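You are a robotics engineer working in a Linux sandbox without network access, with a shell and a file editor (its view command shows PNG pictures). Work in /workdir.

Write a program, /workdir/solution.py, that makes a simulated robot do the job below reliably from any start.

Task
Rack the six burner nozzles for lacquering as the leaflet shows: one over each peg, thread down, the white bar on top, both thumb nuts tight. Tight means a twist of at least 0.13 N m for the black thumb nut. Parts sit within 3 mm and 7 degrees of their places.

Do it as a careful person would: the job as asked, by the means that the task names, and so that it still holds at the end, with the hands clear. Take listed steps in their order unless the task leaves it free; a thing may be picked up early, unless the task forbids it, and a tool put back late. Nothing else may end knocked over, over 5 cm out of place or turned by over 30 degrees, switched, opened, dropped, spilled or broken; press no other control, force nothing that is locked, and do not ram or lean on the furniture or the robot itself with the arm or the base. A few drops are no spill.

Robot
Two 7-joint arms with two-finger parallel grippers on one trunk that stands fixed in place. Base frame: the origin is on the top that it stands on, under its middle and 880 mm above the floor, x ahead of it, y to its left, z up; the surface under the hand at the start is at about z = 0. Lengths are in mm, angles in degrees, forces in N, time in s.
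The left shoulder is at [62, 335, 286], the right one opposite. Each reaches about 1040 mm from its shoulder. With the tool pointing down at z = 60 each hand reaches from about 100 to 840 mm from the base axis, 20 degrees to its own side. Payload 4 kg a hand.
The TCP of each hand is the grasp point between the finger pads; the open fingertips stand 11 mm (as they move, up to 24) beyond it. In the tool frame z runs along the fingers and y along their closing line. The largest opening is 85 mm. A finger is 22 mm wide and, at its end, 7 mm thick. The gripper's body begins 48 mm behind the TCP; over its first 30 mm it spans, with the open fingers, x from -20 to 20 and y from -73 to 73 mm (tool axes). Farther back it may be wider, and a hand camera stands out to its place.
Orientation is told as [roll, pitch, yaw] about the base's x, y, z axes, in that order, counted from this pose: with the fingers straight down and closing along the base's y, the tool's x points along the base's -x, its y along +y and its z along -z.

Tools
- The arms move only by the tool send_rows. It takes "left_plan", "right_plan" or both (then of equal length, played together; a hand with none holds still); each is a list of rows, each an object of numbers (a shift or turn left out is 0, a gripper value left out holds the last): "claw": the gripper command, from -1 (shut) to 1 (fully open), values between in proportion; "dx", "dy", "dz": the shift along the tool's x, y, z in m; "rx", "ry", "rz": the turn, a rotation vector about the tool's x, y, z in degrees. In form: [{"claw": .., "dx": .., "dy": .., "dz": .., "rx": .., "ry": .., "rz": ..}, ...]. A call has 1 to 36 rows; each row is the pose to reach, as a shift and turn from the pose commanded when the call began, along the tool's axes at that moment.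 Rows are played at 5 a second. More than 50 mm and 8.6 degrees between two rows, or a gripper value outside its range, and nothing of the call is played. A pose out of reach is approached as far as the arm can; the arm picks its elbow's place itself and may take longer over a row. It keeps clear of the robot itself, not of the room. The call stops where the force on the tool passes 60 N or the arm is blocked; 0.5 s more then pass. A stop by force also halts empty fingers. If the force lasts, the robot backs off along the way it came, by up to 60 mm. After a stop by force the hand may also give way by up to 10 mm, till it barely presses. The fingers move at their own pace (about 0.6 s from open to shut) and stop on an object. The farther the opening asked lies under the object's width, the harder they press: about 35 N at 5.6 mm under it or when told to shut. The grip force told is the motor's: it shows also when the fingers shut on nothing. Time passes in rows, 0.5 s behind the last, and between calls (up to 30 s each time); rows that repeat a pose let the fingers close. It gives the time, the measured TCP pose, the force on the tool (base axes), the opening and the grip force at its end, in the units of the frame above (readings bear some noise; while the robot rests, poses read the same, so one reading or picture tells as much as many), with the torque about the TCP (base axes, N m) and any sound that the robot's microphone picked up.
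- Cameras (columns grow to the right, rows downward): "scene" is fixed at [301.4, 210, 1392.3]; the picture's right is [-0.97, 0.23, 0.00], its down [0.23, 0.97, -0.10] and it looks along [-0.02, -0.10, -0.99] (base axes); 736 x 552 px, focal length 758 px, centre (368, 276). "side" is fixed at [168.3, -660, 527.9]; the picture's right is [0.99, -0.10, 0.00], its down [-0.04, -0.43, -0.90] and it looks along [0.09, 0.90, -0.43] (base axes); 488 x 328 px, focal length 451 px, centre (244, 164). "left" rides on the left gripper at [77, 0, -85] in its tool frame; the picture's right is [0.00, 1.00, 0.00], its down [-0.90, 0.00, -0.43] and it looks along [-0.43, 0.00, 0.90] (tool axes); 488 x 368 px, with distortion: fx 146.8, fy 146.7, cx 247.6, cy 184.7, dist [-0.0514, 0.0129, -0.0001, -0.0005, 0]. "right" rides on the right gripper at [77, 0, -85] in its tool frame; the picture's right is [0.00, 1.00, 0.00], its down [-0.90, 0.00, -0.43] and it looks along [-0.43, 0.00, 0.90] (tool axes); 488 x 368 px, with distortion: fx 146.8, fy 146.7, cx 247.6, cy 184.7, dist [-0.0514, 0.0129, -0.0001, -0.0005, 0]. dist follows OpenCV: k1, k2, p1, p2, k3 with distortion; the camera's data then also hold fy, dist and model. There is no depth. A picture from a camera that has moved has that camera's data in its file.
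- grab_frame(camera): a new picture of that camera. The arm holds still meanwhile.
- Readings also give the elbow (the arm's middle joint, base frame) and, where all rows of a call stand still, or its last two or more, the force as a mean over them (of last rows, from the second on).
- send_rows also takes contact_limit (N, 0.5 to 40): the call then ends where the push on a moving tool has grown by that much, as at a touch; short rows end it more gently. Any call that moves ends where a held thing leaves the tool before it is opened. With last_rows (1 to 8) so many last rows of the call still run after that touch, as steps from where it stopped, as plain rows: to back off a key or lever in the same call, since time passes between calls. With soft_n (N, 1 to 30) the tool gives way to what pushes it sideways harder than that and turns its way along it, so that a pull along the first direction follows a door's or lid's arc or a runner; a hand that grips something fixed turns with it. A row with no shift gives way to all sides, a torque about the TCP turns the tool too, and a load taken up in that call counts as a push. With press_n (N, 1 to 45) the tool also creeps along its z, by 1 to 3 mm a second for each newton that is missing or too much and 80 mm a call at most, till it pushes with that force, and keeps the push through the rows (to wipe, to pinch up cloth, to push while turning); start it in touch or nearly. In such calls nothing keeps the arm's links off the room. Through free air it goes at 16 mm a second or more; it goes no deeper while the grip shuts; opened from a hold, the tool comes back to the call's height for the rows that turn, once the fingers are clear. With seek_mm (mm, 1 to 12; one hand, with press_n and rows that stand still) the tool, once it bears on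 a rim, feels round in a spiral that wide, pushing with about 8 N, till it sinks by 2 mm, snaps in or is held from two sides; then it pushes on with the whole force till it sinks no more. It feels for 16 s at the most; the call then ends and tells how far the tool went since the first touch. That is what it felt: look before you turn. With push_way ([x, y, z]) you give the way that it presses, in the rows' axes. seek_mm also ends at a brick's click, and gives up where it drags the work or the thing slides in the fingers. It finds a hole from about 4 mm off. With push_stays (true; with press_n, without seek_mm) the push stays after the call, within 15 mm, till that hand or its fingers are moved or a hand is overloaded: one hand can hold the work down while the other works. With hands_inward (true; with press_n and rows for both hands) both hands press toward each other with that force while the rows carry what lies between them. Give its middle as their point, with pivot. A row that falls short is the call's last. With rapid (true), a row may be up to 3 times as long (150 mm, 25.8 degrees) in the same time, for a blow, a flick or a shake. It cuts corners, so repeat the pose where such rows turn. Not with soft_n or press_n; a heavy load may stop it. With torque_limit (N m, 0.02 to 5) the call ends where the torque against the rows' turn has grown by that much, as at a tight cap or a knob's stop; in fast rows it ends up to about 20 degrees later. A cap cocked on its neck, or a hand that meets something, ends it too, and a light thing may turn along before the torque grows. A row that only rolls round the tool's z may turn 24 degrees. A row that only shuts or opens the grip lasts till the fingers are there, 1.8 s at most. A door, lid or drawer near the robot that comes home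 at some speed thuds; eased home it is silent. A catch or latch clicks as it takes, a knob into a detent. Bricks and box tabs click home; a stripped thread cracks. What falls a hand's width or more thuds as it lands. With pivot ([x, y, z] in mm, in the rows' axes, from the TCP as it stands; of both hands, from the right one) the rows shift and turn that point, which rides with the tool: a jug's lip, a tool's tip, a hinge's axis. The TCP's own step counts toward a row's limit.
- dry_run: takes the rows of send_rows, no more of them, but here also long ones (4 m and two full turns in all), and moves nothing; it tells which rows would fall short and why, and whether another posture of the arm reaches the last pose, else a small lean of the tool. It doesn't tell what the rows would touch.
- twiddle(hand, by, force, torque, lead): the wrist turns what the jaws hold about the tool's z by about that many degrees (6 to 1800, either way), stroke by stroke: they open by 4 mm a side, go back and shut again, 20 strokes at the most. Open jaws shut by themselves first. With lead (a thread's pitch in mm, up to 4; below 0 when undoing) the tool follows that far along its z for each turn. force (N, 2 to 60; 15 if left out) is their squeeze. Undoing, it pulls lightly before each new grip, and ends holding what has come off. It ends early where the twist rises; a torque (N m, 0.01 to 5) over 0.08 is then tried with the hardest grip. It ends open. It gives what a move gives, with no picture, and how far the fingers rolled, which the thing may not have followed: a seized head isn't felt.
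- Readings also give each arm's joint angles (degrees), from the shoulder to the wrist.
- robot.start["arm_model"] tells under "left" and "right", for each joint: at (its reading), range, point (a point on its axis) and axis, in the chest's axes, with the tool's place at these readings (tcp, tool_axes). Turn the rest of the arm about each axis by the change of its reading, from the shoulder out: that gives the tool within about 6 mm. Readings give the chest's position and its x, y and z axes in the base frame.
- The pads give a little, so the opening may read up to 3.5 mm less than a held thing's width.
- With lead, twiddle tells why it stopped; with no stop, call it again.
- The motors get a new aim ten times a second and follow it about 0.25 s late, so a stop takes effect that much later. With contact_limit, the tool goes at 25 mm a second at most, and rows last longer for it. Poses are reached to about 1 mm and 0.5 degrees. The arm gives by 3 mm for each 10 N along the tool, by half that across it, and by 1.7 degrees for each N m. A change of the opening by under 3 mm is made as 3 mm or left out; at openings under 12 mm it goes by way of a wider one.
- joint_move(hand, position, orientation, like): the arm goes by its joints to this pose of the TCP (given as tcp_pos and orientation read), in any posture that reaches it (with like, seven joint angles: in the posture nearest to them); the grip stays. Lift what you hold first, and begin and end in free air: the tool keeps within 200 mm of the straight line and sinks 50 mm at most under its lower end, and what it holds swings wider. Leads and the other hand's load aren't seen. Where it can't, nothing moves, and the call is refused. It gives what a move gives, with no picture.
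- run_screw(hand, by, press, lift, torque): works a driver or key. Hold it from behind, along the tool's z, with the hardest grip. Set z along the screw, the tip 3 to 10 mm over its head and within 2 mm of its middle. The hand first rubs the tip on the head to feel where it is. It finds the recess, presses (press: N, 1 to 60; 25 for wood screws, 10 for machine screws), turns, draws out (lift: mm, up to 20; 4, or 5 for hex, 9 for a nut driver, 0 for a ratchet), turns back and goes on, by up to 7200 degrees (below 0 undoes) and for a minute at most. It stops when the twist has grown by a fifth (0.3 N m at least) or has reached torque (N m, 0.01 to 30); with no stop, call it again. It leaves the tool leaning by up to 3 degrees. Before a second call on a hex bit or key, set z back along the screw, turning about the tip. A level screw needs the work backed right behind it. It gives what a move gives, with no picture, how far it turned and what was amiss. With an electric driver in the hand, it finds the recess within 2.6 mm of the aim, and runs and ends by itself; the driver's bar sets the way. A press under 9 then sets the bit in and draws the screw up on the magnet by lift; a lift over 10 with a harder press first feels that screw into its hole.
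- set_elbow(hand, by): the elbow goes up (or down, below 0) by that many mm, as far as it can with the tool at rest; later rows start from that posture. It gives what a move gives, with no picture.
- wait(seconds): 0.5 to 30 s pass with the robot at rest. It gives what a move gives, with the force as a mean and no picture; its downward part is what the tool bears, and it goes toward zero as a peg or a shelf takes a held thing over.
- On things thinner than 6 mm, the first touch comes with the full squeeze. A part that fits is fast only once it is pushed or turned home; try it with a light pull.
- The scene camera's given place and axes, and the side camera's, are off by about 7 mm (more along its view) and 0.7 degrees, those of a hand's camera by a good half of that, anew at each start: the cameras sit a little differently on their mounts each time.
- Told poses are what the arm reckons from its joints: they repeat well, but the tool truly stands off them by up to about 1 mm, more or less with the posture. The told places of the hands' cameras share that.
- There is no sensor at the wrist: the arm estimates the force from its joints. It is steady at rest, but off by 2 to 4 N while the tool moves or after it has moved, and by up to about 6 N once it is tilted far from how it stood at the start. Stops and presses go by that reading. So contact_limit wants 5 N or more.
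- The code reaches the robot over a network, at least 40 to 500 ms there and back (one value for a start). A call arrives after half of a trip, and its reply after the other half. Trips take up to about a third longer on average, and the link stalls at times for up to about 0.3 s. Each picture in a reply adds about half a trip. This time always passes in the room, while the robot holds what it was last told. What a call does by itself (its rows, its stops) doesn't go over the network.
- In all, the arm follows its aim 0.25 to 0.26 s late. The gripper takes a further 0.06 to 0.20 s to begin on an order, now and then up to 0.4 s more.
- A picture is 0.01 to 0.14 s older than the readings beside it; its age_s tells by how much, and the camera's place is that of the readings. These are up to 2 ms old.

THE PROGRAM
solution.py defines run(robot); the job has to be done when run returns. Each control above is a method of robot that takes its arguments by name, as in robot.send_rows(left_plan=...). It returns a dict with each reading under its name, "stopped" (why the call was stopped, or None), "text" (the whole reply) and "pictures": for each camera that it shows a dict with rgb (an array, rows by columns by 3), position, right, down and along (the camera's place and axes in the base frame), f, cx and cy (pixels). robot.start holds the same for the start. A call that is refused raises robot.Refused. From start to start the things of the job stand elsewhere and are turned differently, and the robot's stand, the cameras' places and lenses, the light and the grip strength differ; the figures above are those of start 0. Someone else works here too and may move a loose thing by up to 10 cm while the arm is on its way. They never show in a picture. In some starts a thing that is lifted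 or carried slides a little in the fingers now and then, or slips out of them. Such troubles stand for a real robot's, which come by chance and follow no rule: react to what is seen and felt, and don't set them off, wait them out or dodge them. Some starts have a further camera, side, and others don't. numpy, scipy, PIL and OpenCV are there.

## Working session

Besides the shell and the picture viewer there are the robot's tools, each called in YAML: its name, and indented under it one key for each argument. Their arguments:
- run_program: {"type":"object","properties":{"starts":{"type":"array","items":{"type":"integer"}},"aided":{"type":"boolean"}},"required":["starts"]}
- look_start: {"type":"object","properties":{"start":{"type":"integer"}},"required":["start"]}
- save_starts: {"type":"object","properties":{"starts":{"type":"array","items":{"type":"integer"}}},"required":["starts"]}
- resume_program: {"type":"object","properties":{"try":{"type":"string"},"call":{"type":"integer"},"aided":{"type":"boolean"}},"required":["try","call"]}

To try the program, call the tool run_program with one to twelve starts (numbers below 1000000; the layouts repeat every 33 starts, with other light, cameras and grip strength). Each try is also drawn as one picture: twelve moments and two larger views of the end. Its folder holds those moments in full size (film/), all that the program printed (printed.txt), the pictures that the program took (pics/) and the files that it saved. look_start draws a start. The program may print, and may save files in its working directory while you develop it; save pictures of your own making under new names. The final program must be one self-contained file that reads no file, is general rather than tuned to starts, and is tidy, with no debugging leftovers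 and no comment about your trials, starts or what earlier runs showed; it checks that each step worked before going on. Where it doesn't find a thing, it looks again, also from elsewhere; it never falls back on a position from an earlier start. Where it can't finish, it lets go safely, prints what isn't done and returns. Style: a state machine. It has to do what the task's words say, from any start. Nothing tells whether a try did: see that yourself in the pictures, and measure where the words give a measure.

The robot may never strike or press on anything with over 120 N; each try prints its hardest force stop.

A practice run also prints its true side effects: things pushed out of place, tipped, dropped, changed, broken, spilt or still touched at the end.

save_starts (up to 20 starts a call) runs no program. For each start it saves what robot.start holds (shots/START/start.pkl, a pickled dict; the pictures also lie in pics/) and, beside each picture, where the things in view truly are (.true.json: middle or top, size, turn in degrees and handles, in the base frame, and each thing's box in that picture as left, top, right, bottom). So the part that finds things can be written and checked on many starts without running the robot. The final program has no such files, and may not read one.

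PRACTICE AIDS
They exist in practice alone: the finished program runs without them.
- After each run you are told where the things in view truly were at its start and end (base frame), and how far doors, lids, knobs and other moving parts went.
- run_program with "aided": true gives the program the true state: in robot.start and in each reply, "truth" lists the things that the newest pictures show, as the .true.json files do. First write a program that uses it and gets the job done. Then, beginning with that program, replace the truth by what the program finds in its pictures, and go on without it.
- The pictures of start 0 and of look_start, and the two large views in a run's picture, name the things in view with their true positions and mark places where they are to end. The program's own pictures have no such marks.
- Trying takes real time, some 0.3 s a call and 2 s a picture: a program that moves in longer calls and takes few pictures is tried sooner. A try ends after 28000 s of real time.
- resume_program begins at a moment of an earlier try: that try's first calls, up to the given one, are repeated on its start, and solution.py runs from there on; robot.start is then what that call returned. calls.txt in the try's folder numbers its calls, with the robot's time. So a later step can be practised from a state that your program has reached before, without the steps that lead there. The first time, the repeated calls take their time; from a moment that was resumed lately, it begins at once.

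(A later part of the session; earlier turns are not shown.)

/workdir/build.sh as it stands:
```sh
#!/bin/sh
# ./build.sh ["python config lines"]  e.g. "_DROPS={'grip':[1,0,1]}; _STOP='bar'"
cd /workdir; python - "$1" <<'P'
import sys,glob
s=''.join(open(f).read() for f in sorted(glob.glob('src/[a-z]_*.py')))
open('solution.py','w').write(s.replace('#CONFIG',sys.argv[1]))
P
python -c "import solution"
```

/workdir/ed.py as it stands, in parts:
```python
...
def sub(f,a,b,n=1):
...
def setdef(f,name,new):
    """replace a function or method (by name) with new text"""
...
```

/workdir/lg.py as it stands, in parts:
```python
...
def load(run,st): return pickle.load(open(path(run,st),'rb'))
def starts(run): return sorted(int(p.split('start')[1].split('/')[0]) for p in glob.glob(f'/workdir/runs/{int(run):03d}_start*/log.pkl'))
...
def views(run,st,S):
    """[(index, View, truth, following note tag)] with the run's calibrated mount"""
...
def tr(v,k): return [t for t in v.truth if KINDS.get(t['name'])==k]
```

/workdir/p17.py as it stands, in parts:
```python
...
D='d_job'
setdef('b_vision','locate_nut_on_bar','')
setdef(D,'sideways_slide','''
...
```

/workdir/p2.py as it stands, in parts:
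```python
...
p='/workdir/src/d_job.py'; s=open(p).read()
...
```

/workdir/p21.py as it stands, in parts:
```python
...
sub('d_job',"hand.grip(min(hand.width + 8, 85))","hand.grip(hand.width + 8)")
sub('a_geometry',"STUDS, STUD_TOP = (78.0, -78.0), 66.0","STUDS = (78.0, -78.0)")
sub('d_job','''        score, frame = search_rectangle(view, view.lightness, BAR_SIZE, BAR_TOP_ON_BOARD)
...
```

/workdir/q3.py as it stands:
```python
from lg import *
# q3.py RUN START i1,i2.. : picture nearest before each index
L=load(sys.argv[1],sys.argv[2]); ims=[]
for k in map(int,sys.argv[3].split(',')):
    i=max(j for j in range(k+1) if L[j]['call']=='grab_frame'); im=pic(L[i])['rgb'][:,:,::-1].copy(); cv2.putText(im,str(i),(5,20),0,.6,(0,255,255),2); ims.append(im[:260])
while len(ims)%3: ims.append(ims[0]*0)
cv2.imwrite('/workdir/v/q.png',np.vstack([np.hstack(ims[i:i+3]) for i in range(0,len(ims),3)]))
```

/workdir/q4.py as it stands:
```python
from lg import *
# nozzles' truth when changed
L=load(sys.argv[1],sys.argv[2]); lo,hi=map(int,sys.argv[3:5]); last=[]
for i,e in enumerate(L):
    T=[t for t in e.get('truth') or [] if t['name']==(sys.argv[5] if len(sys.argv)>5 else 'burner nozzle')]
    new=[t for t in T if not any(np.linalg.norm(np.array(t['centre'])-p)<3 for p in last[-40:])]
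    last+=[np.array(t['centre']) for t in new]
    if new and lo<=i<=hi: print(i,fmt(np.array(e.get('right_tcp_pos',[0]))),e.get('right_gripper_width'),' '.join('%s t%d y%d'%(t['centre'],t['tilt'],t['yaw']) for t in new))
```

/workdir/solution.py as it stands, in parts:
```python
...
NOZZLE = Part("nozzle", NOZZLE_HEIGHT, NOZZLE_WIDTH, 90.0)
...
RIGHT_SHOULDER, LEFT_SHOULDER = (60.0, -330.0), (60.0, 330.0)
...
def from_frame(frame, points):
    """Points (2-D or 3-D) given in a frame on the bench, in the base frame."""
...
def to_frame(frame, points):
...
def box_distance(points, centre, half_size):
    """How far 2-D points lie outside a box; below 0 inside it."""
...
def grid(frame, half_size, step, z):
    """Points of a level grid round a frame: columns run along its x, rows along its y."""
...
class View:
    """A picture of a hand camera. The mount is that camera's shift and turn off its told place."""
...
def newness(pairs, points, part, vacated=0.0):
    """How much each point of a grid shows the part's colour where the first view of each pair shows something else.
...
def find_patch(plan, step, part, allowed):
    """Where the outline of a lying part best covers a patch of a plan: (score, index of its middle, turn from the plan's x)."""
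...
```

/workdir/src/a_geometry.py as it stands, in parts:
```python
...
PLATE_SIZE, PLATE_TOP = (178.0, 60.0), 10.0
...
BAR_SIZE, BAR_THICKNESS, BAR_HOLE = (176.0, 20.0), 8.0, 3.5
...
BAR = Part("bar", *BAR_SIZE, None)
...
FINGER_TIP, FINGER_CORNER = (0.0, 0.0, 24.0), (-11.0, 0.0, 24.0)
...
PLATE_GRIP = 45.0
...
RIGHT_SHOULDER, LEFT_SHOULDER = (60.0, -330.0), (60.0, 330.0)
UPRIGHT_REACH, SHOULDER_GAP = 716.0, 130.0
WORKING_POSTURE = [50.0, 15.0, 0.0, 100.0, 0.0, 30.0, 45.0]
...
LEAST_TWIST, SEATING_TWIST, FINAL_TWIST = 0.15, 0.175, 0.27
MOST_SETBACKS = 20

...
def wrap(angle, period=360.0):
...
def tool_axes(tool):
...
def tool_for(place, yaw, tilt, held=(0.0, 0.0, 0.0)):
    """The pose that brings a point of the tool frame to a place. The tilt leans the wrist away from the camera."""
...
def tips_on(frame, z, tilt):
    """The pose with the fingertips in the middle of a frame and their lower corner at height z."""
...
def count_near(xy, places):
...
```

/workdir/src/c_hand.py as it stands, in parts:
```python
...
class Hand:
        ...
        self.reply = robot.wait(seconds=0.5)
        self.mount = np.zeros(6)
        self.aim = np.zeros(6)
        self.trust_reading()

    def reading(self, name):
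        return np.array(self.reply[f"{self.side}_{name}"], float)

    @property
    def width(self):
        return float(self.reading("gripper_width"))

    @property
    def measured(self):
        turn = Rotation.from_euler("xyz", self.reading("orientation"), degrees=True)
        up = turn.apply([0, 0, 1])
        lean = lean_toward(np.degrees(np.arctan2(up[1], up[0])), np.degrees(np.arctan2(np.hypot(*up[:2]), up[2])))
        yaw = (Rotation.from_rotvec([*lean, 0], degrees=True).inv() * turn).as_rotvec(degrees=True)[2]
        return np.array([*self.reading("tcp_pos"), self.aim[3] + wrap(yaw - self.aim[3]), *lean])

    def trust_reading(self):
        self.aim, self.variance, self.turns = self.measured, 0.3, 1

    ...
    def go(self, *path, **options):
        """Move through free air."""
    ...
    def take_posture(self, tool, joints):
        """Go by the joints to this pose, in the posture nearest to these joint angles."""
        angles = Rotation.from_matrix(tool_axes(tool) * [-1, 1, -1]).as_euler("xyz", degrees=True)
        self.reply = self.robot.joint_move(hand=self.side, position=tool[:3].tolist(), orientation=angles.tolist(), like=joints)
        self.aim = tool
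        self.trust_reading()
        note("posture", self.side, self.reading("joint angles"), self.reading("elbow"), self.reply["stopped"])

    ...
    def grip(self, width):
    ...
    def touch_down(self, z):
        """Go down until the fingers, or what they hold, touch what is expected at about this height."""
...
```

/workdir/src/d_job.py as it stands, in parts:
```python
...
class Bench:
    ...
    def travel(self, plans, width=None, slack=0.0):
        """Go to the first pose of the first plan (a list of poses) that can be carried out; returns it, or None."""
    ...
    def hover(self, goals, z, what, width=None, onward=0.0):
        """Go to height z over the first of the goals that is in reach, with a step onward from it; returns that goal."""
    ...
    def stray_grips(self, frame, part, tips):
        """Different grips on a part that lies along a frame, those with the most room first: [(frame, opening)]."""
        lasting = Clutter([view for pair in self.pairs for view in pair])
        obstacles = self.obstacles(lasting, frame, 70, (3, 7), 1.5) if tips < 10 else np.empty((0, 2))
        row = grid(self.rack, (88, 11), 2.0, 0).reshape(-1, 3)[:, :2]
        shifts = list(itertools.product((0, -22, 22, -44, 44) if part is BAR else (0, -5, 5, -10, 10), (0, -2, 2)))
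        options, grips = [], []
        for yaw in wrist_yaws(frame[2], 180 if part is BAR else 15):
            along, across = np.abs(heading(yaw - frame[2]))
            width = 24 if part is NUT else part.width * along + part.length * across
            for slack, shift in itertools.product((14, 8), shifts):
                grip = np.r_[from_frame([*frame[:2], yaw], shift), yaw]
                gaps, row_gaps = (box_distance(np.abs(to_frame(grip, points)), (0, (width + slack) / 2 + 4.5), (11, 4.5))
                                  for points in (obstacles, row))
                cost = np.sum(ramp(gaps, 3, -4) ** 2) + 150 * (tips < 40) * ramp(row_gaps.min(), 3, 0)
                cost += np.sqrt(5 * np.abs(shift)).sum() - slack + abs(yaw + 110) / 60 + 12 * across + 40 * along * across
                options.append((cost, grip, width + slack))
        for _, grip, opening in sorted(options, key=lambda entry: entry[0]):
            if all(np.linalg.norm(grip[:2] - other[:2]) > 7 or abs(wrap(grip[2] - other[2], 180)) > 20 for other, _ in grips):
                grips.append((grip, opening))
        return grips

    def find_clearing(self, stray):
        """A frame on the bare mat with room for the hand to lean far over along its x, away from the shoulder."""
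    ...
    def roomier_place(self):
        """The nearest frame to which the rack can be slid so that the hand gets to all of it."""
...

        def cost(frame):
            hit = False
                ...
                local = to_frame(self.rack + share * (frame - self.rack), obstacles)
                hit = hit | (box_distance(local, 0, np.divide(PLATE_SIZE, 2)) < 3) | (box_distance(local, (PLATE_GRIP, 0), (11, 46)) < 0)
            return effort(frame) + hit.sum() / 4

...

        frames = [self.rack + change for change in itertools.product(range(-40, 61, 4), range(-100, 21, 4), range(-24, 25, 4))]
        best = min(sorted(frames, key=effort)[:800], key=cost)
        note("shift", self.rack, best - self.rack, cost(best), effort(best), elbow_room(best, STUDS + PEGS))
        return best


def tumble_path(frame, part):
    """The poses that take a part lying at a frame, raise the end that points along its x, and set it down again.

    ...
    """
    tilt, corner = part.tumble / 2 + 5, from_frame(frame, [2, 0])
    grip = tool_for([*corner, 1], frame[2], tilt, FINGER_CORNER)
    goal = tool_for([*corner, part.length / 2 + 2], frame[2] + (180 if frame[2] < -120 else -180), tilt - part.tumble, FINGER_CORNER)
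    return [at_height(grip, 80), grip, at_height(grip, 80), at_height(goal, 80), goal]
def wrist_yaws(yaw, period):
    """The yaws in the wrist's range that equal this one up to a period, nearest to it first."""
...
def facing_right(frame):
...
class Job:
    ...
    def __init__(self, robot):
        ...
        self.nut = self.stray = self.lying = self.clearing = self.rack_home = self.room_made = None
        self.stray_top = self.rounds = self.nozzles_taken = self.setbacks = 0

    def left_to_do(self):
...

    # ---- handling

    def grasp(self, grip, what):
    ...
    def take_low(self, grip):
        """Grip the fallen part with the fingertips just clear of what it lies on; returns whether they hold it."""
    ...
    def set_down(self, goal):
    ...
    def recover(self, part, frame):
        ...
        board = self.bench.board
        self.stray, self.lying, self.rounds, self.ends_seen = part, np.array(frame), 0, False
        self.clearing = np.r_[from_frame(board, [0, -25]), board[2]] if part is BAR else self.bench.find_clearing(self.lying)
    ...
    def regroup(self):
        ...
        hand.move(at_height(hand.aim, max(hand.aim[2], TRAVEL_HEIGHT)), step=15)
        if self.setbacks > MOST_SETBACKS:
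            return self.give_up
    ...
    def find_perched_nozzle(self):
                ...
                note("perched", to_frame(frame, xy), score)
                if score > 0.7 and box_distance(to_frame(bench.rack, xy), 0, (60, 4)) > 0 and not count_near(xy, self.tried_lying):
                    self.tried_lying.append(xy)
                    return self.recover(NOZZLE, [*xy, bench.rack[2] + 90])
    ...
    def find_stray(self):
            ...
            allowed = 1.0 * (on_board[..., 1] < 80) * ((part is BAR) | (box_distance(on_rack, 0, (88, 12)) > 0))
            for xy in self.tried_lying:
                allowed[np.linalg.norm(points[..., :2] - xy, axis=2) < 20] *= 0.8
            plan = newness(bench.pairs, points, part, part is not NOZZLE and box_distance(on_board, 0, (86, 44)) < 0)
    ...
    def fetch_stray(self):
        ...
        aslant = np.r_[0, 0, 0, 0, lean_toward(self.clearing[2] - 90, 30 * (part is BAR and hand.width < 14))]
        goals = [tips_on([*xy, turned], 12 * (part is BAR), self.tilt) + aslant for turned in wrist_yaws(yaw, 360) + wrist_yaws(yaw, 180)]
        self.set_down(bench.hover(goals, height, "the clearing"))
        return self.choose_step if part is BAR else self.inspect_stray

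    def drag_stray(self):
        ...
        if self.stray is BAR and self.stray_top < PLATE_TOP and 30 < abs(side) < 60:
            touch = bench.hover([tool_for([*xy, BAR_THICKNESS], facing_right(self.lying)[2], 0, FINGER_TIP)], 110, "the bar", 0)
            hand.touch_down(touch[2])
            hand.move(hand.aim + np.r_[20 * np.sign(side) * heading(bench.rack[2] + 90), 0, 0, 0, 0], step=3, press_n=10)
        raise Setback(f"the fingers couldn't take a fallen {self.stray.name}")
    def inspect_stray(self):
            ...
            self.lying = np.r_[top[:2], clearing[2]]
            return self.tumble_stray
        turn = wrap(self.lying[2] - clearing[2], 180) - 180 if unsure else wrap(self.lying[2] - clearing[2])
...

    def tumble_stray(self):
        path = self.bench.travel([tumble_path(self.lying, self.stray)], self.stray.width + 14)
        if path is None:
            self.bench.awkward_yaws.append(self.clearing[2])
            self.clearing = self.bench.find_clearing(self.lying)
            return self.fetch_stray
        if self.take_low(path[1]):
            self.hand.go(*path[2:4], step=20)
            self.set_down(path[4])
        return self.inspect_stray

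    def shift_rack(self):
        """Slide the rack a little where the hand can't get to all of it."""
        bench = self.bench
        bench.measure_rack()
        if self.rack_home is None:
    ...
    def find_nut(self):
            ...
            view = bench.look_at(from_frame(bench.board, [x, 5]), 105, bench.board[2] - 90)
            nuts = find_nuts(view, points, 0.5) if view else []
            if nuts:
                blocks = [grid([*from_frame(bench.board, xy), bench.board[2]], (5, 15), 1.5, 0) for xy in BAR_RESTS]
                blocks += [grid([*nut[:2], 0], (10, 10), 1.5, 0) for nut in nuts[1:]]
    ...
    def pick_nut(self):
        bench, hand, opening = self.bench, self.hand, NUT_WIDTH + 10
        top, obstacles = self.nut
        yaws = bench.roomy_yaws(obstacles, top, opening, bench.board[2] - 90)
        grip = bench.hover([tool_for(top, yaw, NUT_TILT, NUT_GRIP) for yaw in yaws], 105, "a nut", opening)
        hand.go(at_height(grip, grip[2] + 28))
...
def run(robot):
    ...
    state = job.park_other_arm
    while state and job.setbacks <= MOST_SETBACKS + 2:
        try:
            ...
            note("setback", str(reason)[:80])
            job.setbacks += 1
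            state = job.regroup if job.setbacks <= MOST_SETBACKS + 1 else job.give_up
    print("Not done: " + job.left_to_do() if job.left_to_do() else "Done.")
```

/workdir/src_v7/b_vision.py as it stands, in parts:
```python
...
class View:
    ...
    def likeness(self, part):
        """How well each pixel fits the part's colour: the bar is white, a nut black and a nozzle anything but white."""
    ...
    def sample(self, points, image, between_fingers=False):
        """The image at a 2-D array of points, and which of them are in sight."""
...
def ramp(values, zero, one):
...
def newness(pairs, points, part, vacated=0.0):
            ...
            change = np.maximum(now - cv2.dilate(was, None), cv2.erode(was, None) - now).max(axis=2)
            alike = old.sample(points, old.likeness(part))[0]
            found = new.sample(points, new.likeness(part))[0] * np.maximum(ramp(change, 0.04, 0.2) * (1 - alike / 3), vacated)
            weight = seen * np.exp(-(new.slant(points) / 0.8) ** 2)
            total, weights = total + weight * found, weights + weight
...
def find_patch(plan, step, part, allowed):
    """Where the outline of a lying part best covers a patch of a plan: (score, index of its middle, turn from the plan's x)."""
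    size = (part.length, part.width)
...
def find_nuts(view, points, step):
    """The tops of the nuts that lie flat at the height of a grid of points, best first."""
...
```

View /workdir/v/q.png

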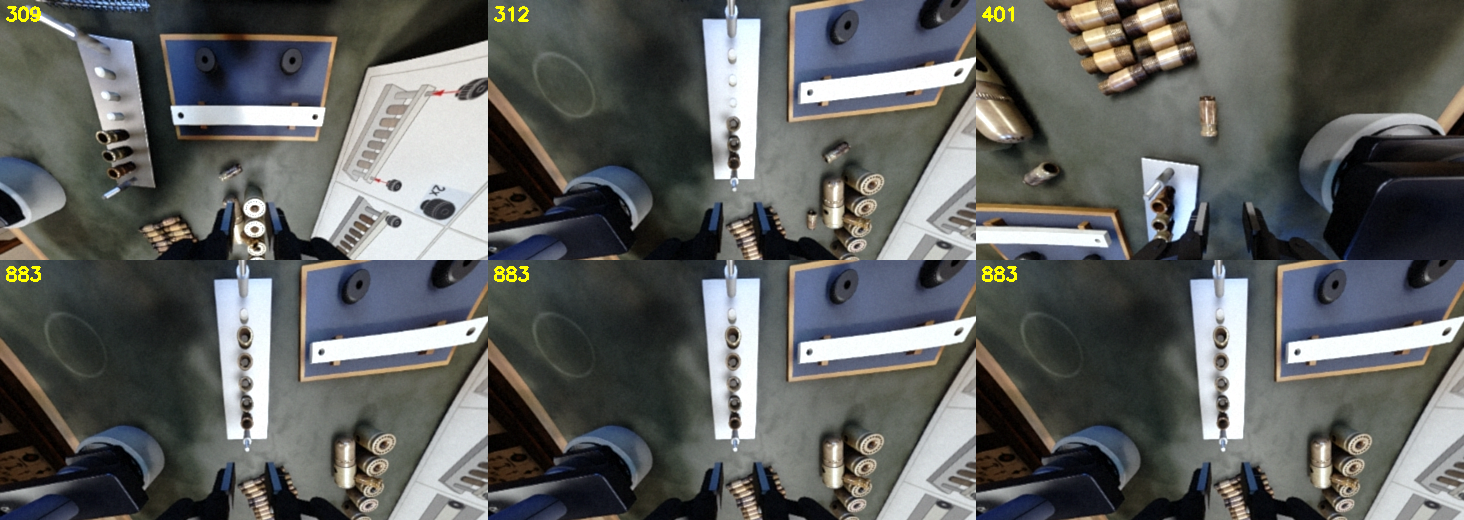

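```bash
cd /workdir && cat s14.py; nproc; ls runs | grep -E '^0(2[29]|3[05679]|4[0-9])' | tr '\n' ' '
```

```text
import lg,sys,numpy as np
# very compact recovery log: one line per search
run=sys.argv[1]; kind=sys.argv[3]; most=int(sys.argv[4]) if len(sys.argv)>4 else 99
for st in sys.argv[2].split(','):
    L=lg.load(run,st); print('==',st,'elbow',min(e['right_elbow'][2] for e in L if 'right_elbow' in e),'resets',sum(e.get('tag')=='posture' for e in L)); T=[]; line=''; n=0; c=(0,0)
    for i,e in enumerate(L):
        if e['call']=='grab_frame': T=[t for t in e.get('truth') or [] if lg.KINDS.get(t['name'])==kind]
        t,v=e.get('tag'),e.get('values')
        near=lambda p:min(T,key=lambda x:np.linalg.norm(np.subtract(x['centre'][:2],p))) if T else dict(centre=[0,0,0],tilt=-1,yaw=0)
        if t=='stray':
            print(line); n+=1
            if n>most: line=''; break
            x=near(v[1][1:3]); line='%d %s %.2f (%d,%d) true %s t%d'%(i,v[0][:3],*v[1][:3],lg.fmt(np.array(x['centre'])),x['tilt'])
        if t=='clearing': c=v[0][:2]; line+=' C(%d,%d,%d c%d)'%(*v[0],v[1])
        if t=='inspect': x=near(c); line+=' |%d,%d,%d t%d'%(*v[2][:2],(v[2][2]+180)%360-180,x['tilt'])
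        if t=='setback': line+=' [%s]'%v[0].split(': ')[-1][:24]
        if t=='low grip' and abs(v[0])>2: line+=' z%d'%v[0]
        if t in('low width','probe'): line+=' %s%.0f'%(t[0],v[0])
        if t=='set down' and abs(v[0][2])>2: line+=' sd%d'%v[0][2]
        if t=='fit': line+=' FIT'
    print(line)
2
022_start0 022_start11 022_start3 022_start7 029_start10 029_start11 029_start13 029_start15 029_start19 029_start20 029_start21 029_start29 029_start31 029_start32 029_start7 029_start8 030_start11 030_start14 030_start19 030_start20 030_start28 030_start31 030_start4 030_start7 035_start11 035_start13 035_start17 035_start18 035_start27 035_start28 035_start3 035_start6 035_start7 035_start9 036_start40 036_start41 036_start43 036_start44 036_start46 036_start47 036_start48 036_start50 036_start51 036_start52 036_start53 036_start54 037_start50 037_start51 037_start52 037_start56 039_start42 039_start51 039_start57 039_start58 039_start60 039_start61 039_start62 039_start63 039_start64 039_start65 039_start83 041_start51 042_start34 042_start35 042_start37 042_start38 042_start39 042_start45 042_start49 042_start50 042_start51 042_start55 
```

```bash
cd /workdir && ./build.sh && cat > q5.py <<'E'
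import lg,sys,pickle,numpy as np,solution as S
S.note=lambda *a:None
out=[]
for run in (29,30,35,36,39,42):
  for st in lg.starts(run):
    L=lg.load(run,st)
    I=[i for i,e in enumerate(L) if e.get('tag')=='stray' and e['values'][0]=='nozzle']
    if not I: continue
    V=lg.views(run,st,S); mi=[i for i,e in enumerate(L) if e.get('tag')=='mount'][0]
    first=[v for v in V if v.i<mi and v.tool[2]<200]+[v for v in V if v.i>mi][:2]
    seen=[]
    for i in I:
        P=[j for j in range(i) if L[j].get('tag')=='pairs']
        if not P: continue
        j=P[-1]; n=L[j]['values'][0]; new=[v for v in V if v.i<j][-n:]
        T={tuple(t['centre']):t for v in new for t in lg.tr(v,'nz') if t['tilt']>15}
        key=sorted(T)
        if key in seen: continue
        seen.append(key)
        pairs=[(min(first,key=lambda f:np.linalg.norm((f.tool-v.tool)[:3])),v) for v in new]
        board=[e['values'][0] for e in L[:i] if e.get('tag')=='board'][-1]; rack=[e['values'][0] for e in L[:i] if e.get('tag')=='rack'][-1]
        m=L[mi]['values'][0]
        out.append(dict(run=run,st=st,i=i,T=list(T.values()),board=board,rack=rack,mount=m,pairs=[[(L[v.i]['pictures']['right'],v.tool) for v in p] for p in pairs],all={(t['name'],tuple(t['centre'])):t for v in new for t in v.truth}))
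        print(run,st,i,n,[(t['centre'],t['tilt']) for t in T.values()],flush=True)
pickle.dump(out,open('v/strays.pkl','wb'))
E
timeout 570 python q5.py | wc -l
```

```text
95
```

```bash
cd /workdir && cat > q6.py <<'E'
import lg,sys,pickle,cv2,numpy as np,solution as S
from solution import *
S.note=lambda *a:None
def cases():
    cnt={}
    for c in pickle.load(open('v/strays.pkl','rb')):
        k=(c['run'],c['st']); cnt[k]=cnt.get(k,0)+1
        if cnt[k]>4: continue
        yield c
def pairs(c): return [[View(dict(p,rgb=cv2.imdecode(p['rgb'],1)),t,c['mount']) for p,t in pr] for pr in c['pairs']]
if __name__=='__main__':
  R=[]
  for n,c in enumerate(cases()):
    if n%2!=int(sys.argv[1]): continue
    P=pairs(c); res=[]
    for z in (8,19,30,41,52):
        points=grid([*from_frame(c['board'],[-110,-150]),0],(300,300),1.5,z)
        ob,orr=(to_frame(f,points[...,:2]) for f in (c['board'],c['rack']))
        allowed=1.0*(ob[...,1]<80)*(box_distance(orr,0,(88,12))>0)
        for f in ((0,0),LEFT_SHOULDER,RIGHT_SHOULDER): allowed*=np.linalg.norm(points[...,:2]-f,axis=2)>105
        s,ix,yaw=find_patch(newness(P,points,NOZZLE),1.5,NOZZLE,allowed); p=points[ix]
        d=min([np.linalg.norm(np.array(t['centre'][:2])-p[:2]) for t in c['T']]+[999]); res.append((s,p,yaw,d))
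    print(c['run'],c['st'],c['i'],[int(t['centre'][2]) for t in c['T']],' '.join('%.2f/%d'%(r[0],r[3]) for r in res),flush=True)
E
(OMP_NUM_THREADS=1 timeout 570 python q6.py 0 > v/q6a.txt & OMP_NUM_THREADS=1 timeout 570 python q6.py 1 > v/q6b.txt; wait); cat v/q6a.txt v/q6b.txt | sort -n
```

```text
29 10 1045 [8] 0.70/1 0.61/3 0.47/6 0.39/9 0.37/14
29 10 319 [8, 8, 8] 0.71/0 0.58/1 0.39/2 0.31/5 0.26/11
29 10 482 [8, 8, 8] 0.69/0 0.61/2 0.47/7 0.39/10 0.36/14
29 10 696 [8, 8] 0.70/0 0.60/3 0.46/6 0.39/9 0.37/14
29 11 319 [8, 8, 8] 0.66/1 0.57/6 0.45/10 0.38/14 0.32/20
29 11 512 [8, 8] 0.67/3 0.61/5 0.51/9 0.46/237 0.44/235
29 29 357 [8, 8, 8] 0.58/2 0.45/4 0.34/4 0.27/110 0.29/43
29 29 447 [8, 8, 8] 0.59/1 0.48/3 0.36/8 0.32/14 0.31/19
29 29 584 [8, 8, 8] 0.68/0 0.64/5 0.46/9 0.32/13 0.29/15
29 29 664 [8, 8, 8] 0.66/1 0.60/4 0.49/7 0.42/12 0.42/15
29 31 382 [28, 8] 0.54/2 0.51/2 0.41/2 0.34/5 0.27/8
29 32 380 [8, 8] 0.55/1 0.41/1 0.27/4 0.29/93 0.24/90
29 32 576 [8] 0.51/2 0.38/1 0.30/103 0.31/102 0.25/83
29 7 381 [8, 8] 0.63/0 0.49/1 0.31/4 0.27/111 0.25/13
29 7 568 [8, 8] 0.63/6 0.57/8 0.41/12 0.31/10 0.35/13
29 7 768 [8] 0.52/4 0.50/10 0.50/22 0.50/32 0.54/44
29 8 316 [8, 8, 8] 0.68/1 0.56/2 0.39/6 0.31/16 0.31/14
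29 8 406 [8, 8, 8] 0.61/0 0.51/4 0.31/5 0.25/112 0.26/22
29 8 487 [8, 8, 8] 0.61/0 0.50/3 0.31/4 0.27/113 0.27/16
29 8 595 [8, 8, 8] 0.69/1 0.61/4 0.49/7 0.42/10 0.40/14
30 11 370 [8, 8, 8] 0.66/1 0.49/3 0.38/10 0.28/13 0.28/15
30 14 320 [8, 8] 0.73/0 0.59/1 0.41/6 0.33/7 0.28/10
30 14 480 [8] 0.53/1 0.43/1 0.29/2 0.26/121 0.23/14
30 19 280 [8] 0.58/0 0.49/1 0.32/1 0.25/117 0.24/163
30 20 280 [] 0.48/999 0.48/999 0.47/999 0.48/999 0.40/999
30 20 460 [8] 0.77/1 0.75/4 0.62/9 0.51/13 0.41/18
30 28 280 [8] 0.54/1 0.43/4 0.31/8 0.29/112 0.24/120
30 28 426 [8] 0.65/6 0.51/3 0.32/8 0.31/155 0.26/15
30 28 557 [8] 0.68/1 0.54/2 0.37/5 0.29/185 0.23/16
30 28 806 [8] 0.71/2 0.58/4 0.40/7 0.31/127 0.28/14
30 31 319 [8, 12, 8] 0.64/1 0.57/1 0.38/5 0.39/6 0.37/5
30 31 521 [8, 8] 0.56/1 0.46/3 0.39/5 0.37/6 0.32/7
30 31 790 [8] 0.69/0 0.52/0 0.31/1 0.26/116 0.27/16
30 4 244 [8] 0.45/7 0.37/6 0.30/9 0.26/42 0.26/185
30 7 1040 [8] 0.59/1 0.61/9 0.50/15 0.41/22 0.44/29
30 7 318 [8, 8, 8] 0.72/1 0.54/2 0.31/4 0.28/119 0.30/10
30 7 553 [8, 8] 0.64/1 0.50/1 0.31/3 0.28/143 0.32/7
30 7 772 [8, 8] 0.64/159 0.62/9 0.50/15 0.41/23 0.44/29
35 11 515 [8, 8] 0.62/1 0.45/2 0.28/136 0.28/132 0.24/146
35 11 675 [8] 0.46/1 0.34/3 0.27/249 0.26/245 0.24/249
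35 13 281 [8] 0.41/2 0.33/1 0.28/124 0.29/124 0.23/124
35 17 371 [8, 8, 8] 0.60/1 0.50/2 0.33/5 0.28/81 0.27/16
35 17 605 [8, 8] 0.50/1 0.39/3 0.28/7 0.26/10 0.27/16
35 17 905 [8] 0.50/3 0.39/3 0.28/5 0.25/105 0.24/131
35 18 1531 [8] 0.71/1 0.63/3 0.55/5 0.52/8 0.52/9
35 18 311 [] 0.44/999 0.46/999 0.47/999 0.50/999 0.38/999
35 27 242 [8] 0.53/1 0.42/3 0.30/240 0.29/240 0.23/253
35 27 357 [8] 0.77/1 0.60/3 0.39/3 0.28/270 0.25/25
35 28 317 [8] 0.56/2 0.46/0 0.38/2 0.30/0 0.32/2
35 28 479 [] 0.26/999 0.27/999 0.26/999 0.26/999 0.25/999
35 3 431 [8, 8] 0.51/2 0.44/3 0.31/5 0.28/139 0.25/12
35 3 769 [8] 0.48/1 0.44/4 0.32/7 0.30/156 0.25/167
35 3 910 [8] 0.67/1 0.56/5 0.41/10 0.30/13 0.26/14
35 6 1231 [8] 0.67/2 0.65/4 0.52/10 0.41/14 0.35/19
35 6 492 [] 0.36/999 0.39/999 0.38/999 0.38/999 0.34/999
35 7 496 [8, 8, 8] 0.67/2 0.54/2 0.40/9 0.36/16 0.31/11
35 7 595 [8, 8, 8] 0.74/0 0.55/2 0.34/7 0.27/28 0.26/3
35 7 659 [8, 8, 8] 0.69/1 0.57/1 0.41/2 0.35/2 0.37/1
35 7 810 [8, 8] 0.62/0 0.48/4 0.32/5 0.30/62 0.24/71
35 9 321 [8, 8] 0.72/1 0.57/2 0.38/3 0.27/99 0.27/14
35 9 469 [8] 0.61/1 0.51/3 0.32/3 0.30/114 0.25/108
36 41 560 [8] 0.64/2 0.56/5 0.37/8 0.28/13 0.24/17
36 47 281 [8] 0.68/0 0.57/0 0.41/1 0.33/4 0.32/21
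36 51 682 [] 0.29/999 0.27/999 0.30/999 0.28/999 0.24/999
39 63 317 [8, 8] 0.72/2 0.66/0 0.50/2 0.37/2 0.31/2
39 63 498 [8] 0.57/0 0.40/2 0.30/6 0.27/208 0.26/12
42 34 284 [8] 0.67/0 0.57/2 0.36/2 0.26/174 0.23/14
42 37 284 [8] 0.58/1 0.47/2 0.35/1 0.29/15 0.28/131
42 45 318 [40, 8, 8] 0.70/1 0.52/1 0.35/6 0.30/10 0.27/133
42 45 580 [39, 8, 8] 0.68/0 0.61/2 0.45/4 0.34/6 0.30/7
42 45 733 [39, 8] 0.54/1 0.35/2 0.27/132 0.29/3 0.26/131
42 45 891 [39] 0.28/391 0.31/380 0.30/249 0.31/249 0.27/195
42 49 318 [8, 8, 8] 0.66/2 0.57/1 0.41/1 0.34/10 0.31/16
42 49 440 [8, 8] 0.66/0 0.58/0 0.41/1 0.28/4 0.22/14
42 49 585 [8] 0.54/3 0.45/0 0.34/8 0.28/175 0.23/156
42 50 1076 [8] 0.61/1 0.54/3 0.39/6 0.33/200 0.32/18
42 50 381 [8, 8] 0.61/0 0.47/3 0.34/1 0.29/3 0.27/119
42 50 732 [8] 0.55/0 0.39/1 0.31/339 0.29/326 0.29/314
42 51 2294 [8, 50] 0.62/2 0.52/4 0.35/11 0.33/24 0.28/32
42 51 352 [8, 8, 50] 0.70/1 0.58/1 0.36/1 0.27/11 0.27/36
42 51 549 [8, 8, 50] 0.60/1 0.52/1 0.39/361 0.28/113 0.27/1
42 51 812 [8, 50] 0.59/2 0.52/1 0.38/409 0.27/178 0.25/0
42 55 287 [14] 0.60/1 0.61/1 0.44/1 0.32/89 0.27/5
```

```bash
cd /workdir && python q4.py 42 37 540 1100 'black thumb nut' | awk '{print}' | cut -c1-120 | head -40; python lg.py 42 37 setback,stray,low,DROP,nut,inspect,probe 880 1200| cut -c1-120;  python q3.py 42 37 607,612,772,825,548,552
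```

```text
544 [419.3 53.2 81.5] 33.6 [374.0, 74.0, 17.0] t0 y81 [467.0, 66.0, 20.0] t90 y40
546 [419.3 53.2 81.3] 0.0 [387.0, 37.0, 17.0] t0 y82
575 [393 28.8 75.1] 22.0 [388.0, 36.0, 56.0] t0 y82
589 [251.1 -25.6 111.3] 22.0 [246.0, -18.0, 92.0] t0 y78
590 [251.6 -25.5 94.9] 22.0 [247.0, -18.0, 75.0] t0 y78
591 [250.9 -25.4 79.8] 22.0 [246.0, -17.0, 61.0] t0 y78
595 [251.1 -48.9 99] 22.0 [247.0, -41.0, 80.0] t0 y78
596 [251.6 -49.3 85.7] 22.0 [247.0, -41.0, 66.0] t0 y78
743 [467.6 66.1 45.8] 0.0 [463.0, 53.0, 20.0] t90 y-101
758 [468 59.8 35.8] 16.4 [466.0, 52.0, 21.0] t93 y-87
760 [466.9 59.5 110.6] 16.4 [465.0, 52.0, 95.0] t93 y-86
762 [138.4 -60 110.3] 15.6 [138.0, -51.0, 94.0] t90 y91
764 [138.1 -60.1 37.9] 15.6 [138.0, -52.0, 21.0] t90 y91
765 [138.5 -59.7 27] 15.6 [138.0, -51.0, 11.0] t90 y91
897 [137.9 -48.4 70.3] 21.6 [139.0, -48.0, 57.0] t90 y90
899 [130.8 -74.8 70] 21.6 [131.0, -76.0, 56.0] t90 y-12
901 [130.7 -75.7 35.8] 21.6 [131.0, -77.0, 22.0] t90 y-11
902 [130.8 -75 24.3] 21.6 [131.0, -76.0, 11.0] t90 y-11
919 [134 -52.9 80.1] 21.6 [131.0, -64.0, 66.0] t18 y91
921 [133.9 -52.6 36.8] 21.6 [131.0, -63.0, 23.0] t18 y91
922 [134 -51.9 26.5] 21.6 [131.0, -63.0, 13.0] t18 y91
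924 [134 -52 26.4] 35.2 [133.0, -63.0, 8.0] t0 y90
994 [138.6 -68.6 74.8] 22.0 [132.0, -63.0, 55.0] t0 y89
996 [244.9 83.3 112] 22.0 [245.0, 92.0, 92.0] t0 y40
997 [245.1 82.4 94.2] 22.0 [245.0, 91.0, 74.0] t0 y40
998 [245.1 83.3 80.6] 22.0 [245.0, 92.0, 61.0] t0 y40
1002 [245.1 106.7 99.3] 22.0 [245.0, 115.0, 79.0] t0 y40
1003 [245 106.4 86.5] 22.0 [245.0, 115.0, 66.0] t0 y40
== 37
880 710s stray nut (0.55 140.2 -48.6 11 176)
884 714s stray close 13 [138.2 -48.6 180] 90
894 728s low grip 0.1 [-0.47 0.39 -0.4 -0.3 -0.2 0.1]
896 730s low width 21.6
909 744s inspect 13.2 90 [-2 0 360]
916 754s low grip -0.33 [0.03 0.05 0.2 -0.14 0.14 0.16]
918 756s low width 21.6
929 776s inspect 23.9 180 [2 13 282]
982 793s nut hover [0.28 -0.33 0] 0.77 -40
986 797s probe 21.6
993 803s nut grip 22 [-0.17 0.07 14.2] [-0.4 0.21 14.1] 0.49
999 812s nut touch 0.49 [-1.8 1.1 0.2]
```

View /workdir/v/q.png

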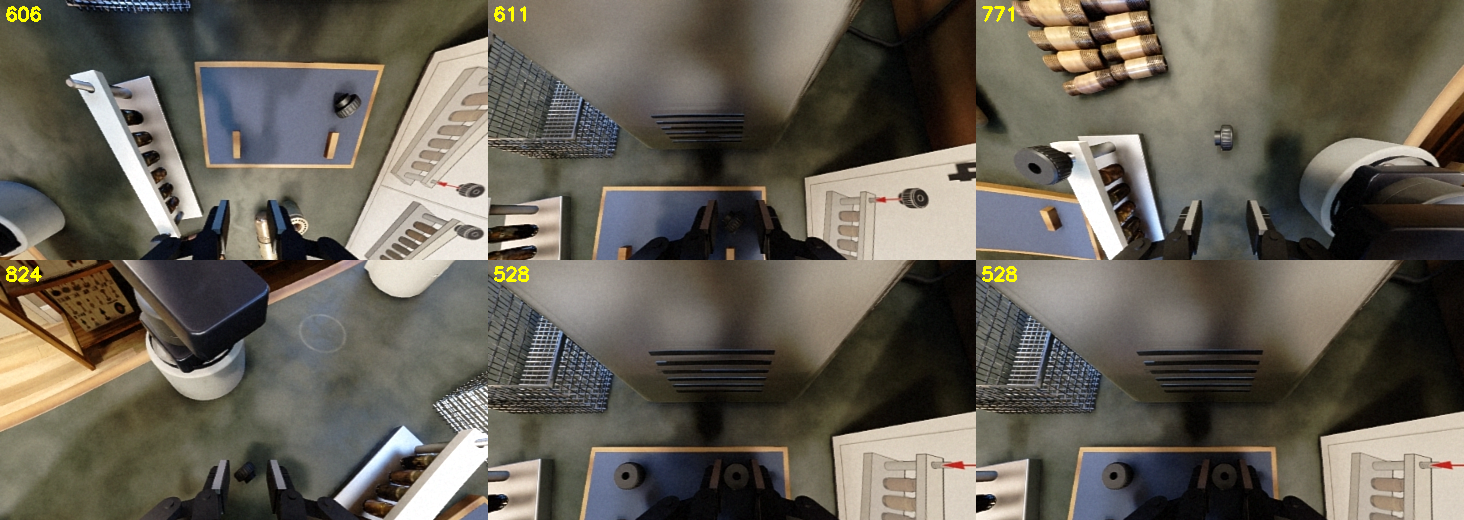

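```bash
cd /workdir && cat > p22.py <<'E'
from ed import *
# long lines
sub('b_vision','''            alike = old.sample(points, old.likeness(part))[0]
            found = new.sample(points, new.likeness(part))[0] * np.maximum(ramp(change, 0.04, 0.2) * (1 - alike / 3), vacated)
''','''            was_alike, alike = (view.sample(points, view.likeness(part))[0] for view in (old, new))
            found = alike * np.maximum(ramp(change, 0.04, 0.2) * (1 - was_alike / 3), vacated)
''')
sub('b_vision','"""Where the outline of a lying part best covers a patch of a plan: (score, index of its middle, turn from the plan\'s x)."""',
 '"""Where the outline of a lying part best covers a patch of a plan: (score, index of its middle, its yaw)."""')
sub('c_hand','''        angles = Rotation.from_matrix(tool_axes(tool) * [-1, 1, -1]).as_euler("xyz", degrees=True)
        self.reply = self.robot.joint_move(hand=self.side, position=tool[:3].tolist(), orientation=angles.tolist(), like=joints)
''','''        angles = Rotation.from_matrix(tool_axes(tool) * [-1, 1, -1]).as_euler("xyz", degrees=True).tolist()
        self.reply = self.robot.joint_move(hand=self.side, position=tool[:3].tolist(), orientation=angles, like=joints)
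''')
sub('d_job','''            if all(np.linalg.norm(grip[:2] - other[:2]) > 7 or abs(wrap(grip[2] - other[2], 180)) > 20 for other, _ in grips):
''','''            changes = [grip - other for other, _ in grips]
            if all(np.linalg.norm(change[:2]) > 7 or abs(wrap(change[2], 180)) > 20 for change in changes):
''')
sub('d_job','''                hit = hit | (box_distance(local, 0, np.divide(PLATE_SIZE, 2)) < 3) | (box_distance(local, (PLATE_GRIP, 0), (11, 46)) < 0)
''','''                by_plate = box_distance(local, 0, np.divide(PLATE_SIZE, 2)) < 3
                by_fingers = box_distance(local, (PLATE_GRIP, 0), (11, 46)) < 0
                hit = hit | by_plate | by_fingers
''')
sub('d_job','''        frames = [self.rack + change for change in itertools.product(range(-40, 61, 4), range(-100, 21, 4), range(-24, 25, 4))]
        best = min(sorted(frames, key=effort)[:800], key=cost)
''','''        changes = itertools.product(range(-40, 61, 4), range(-100, 21, 4), range(-24, 25, 4))
        best = min(sorted((self.rack + change for change in changes), key=effort)[:800], key=cost)
''')
sub('d_job','''    tilt, corner = part.tumble / 2 + 5, from_frame(frame, [2, 0])
''','''    tilt, corner = part.tumble / 2 + 5, from_frame(frame, [2, 0])
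    turned = frame[2] + (180 if frame[2] < -120 else -180)
''')
sub('d_job',"part.length / 2 + 2], frame[2] + (180 if frame[2] < -120 else -180), tilt","part.length / 2 + 2], turned, tilt")
sub('d_job','''                if score > 0.7 and box_distance(to_frame(bench.rack, xy), 0, (60, 4)) > 0 and not count_near(xy, self.tried_lying):
''','''                on_peg = box_distance(to_frame(bench.rack, xy), 0, (60, 4)) <= 0
                if score > 0.7 and not on_peg and not count_near(xy, self.tried_lying):
''')
sub('d_job','''        goals = [tips_on([*xy, turned], 12 * (part is BAR), self.tilt) + aslant for turned in wrist_yaws(yaw, 360) + wrist_yaws(yaw, 180)]
''','''        goals = [tips_on([*xy, turned], 12 * (part is BAR), self.tilt) + aslant
                 for turned in wrist_yaws(yaw, 360) + wrist_yaws(yaw, 180)]
''')
sub('d_job','''            touch = bench.hover([tool_for([*xy, BAR_THICKNESS], facing_right(self.lying)[2], 0, FINGER_TIP)], 110, "the bar", 0)
            hand.touch_down(touch[2])
''','''            touch = tool_for([*xy, BAR_THICKNESS], facing_right(self.lying)[2], 0, FINGER_TIP)
            hand.touch_down(bench.hover([touch], 110, "the bar", 0)[2])
''')
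# the robot's feet are no strays; a place that was tried three times is left alone
sub('a_geometry',"UPRIGHT_REACH, SHOULDER_GAP = 716.0, 130.0","UPRIGHT_REACH, SHOULDER_GAP, FOOT_RADIUS = 716.0, 130.0, 100.0")
sub('d_job','''            for xy in self.tried_lying:
''','''            for xy in (RIGHT_SHOULDER, (0, 0), LEFT_SHOULDER):
                allowed[np.linalg.norm(points[..., :2] - xy, axis=2) < FOOT_RADIUS] = 0
            for xy in self.tried_lying:
''')
# a clearing in which the leaning hand meets something is given up
setdef('d_job','tumble_stray','''
    def tumble_stray(self):
        """Turn the part in the clearing over. Where the leaning hand can't get to it, take it to another clearing."""
        path = self.misses < 2 and self.bench.travel([tumble_path(self.lying, self.stray)], self.stray.width + 14)
        if not path:
            self.bench.awkward_yaws += [self.clearing[2]] * (1 + self.misses)
            self.clearing, self.misses = self.bench.find_clearing(self.lying), 0
            return self.fetch_stray
        if self.take_low(path[1]):
            self.hand.go(*path[2:4], step=20)
            self.set_down(path[4])
        else:
            self.misses += 1
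        return self.inspect_stray
''')
sub('d_job',"self.stray, self.lying, self.rounds, self.ends_seen = part, np.array(frame), 0, False","self.stray, self.lying, self.ends_seen = part, np.array(frame), False\n        self.rounds = self.misses = 0")
sub('d_job',"        self.stray_top = self.rounds = self.nozzles_taken = self.setbacks = 0\n","        self.stray_top = self.rounds = self.misses = self.nozzles_taken = 0\n        self.setbacks = []\n")
sub('d_job','''    # ---- handling
''','''    @property
    def tries_left(self):
        """How many more setbacks are put up with before the job has got any further."""
        return MOST_SETBACKS - self.setbacks.count(self.left_to_do())

    # ---- handling
''')
sub('d_job',"if self.setbacks > MOST_SETBACKS:","if self.tries_left < 0:")
sub('d_job',"while state and job.setbacks <= MOST_SETBACKS + 2:","while state and job.tries_left >= -2:")
sub('d_job',"            job.setbacks += 1\n            state = job.regroup if job.setbacks <= MOST_SETBACKS + 1 else job.give_up","            job.setbacks.append(job.left_to_do())\n            state = job.regroup if job.tries_left >= -1 else job.give_up")
sub('a_geometry',"MOST_SETBACKS = 20","MOST_SETBACKS = 9")
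# a nut that failed twice in one place is taken for a fallen one
sub('d_job',"            nuts = find_nuts(view, points, 0.5) if view else []\n","            nuts = find_nuts(view, points, 0.5) if view else []\n            nuts = [nut for nut in nuts if count_near(nut[:2], self.tried_standing) < 2]\n")
sub('d_job',"        top, obstacles = self.nut\n","        top, obstacles = self.nut\n        self.tried_standing.append(top[:2])\n")
E
python p22.py && python final.py && python -c "import solution"; python - <<'E'
import sys; sys.path.insert(0,'/workdir')
import lg
# most setbacks without progress in runs that got on afterwards
for run in (29,30,35,36,39,42):
    for st in lg.starts(run):
        n=0; best=0
        for e in lg.load(run,st):
            if e.get('tag')=='setback': n+=1
            if e.get('tag')=='fit': best=max(best,n); n=0
        if best>3: print(run,st,best)
E
```

```text
1504 lines
29 8 5
29 10 4
29 29 7
30 4 13
30 28 4
35 28 11
42 37 9
42 51 5
```

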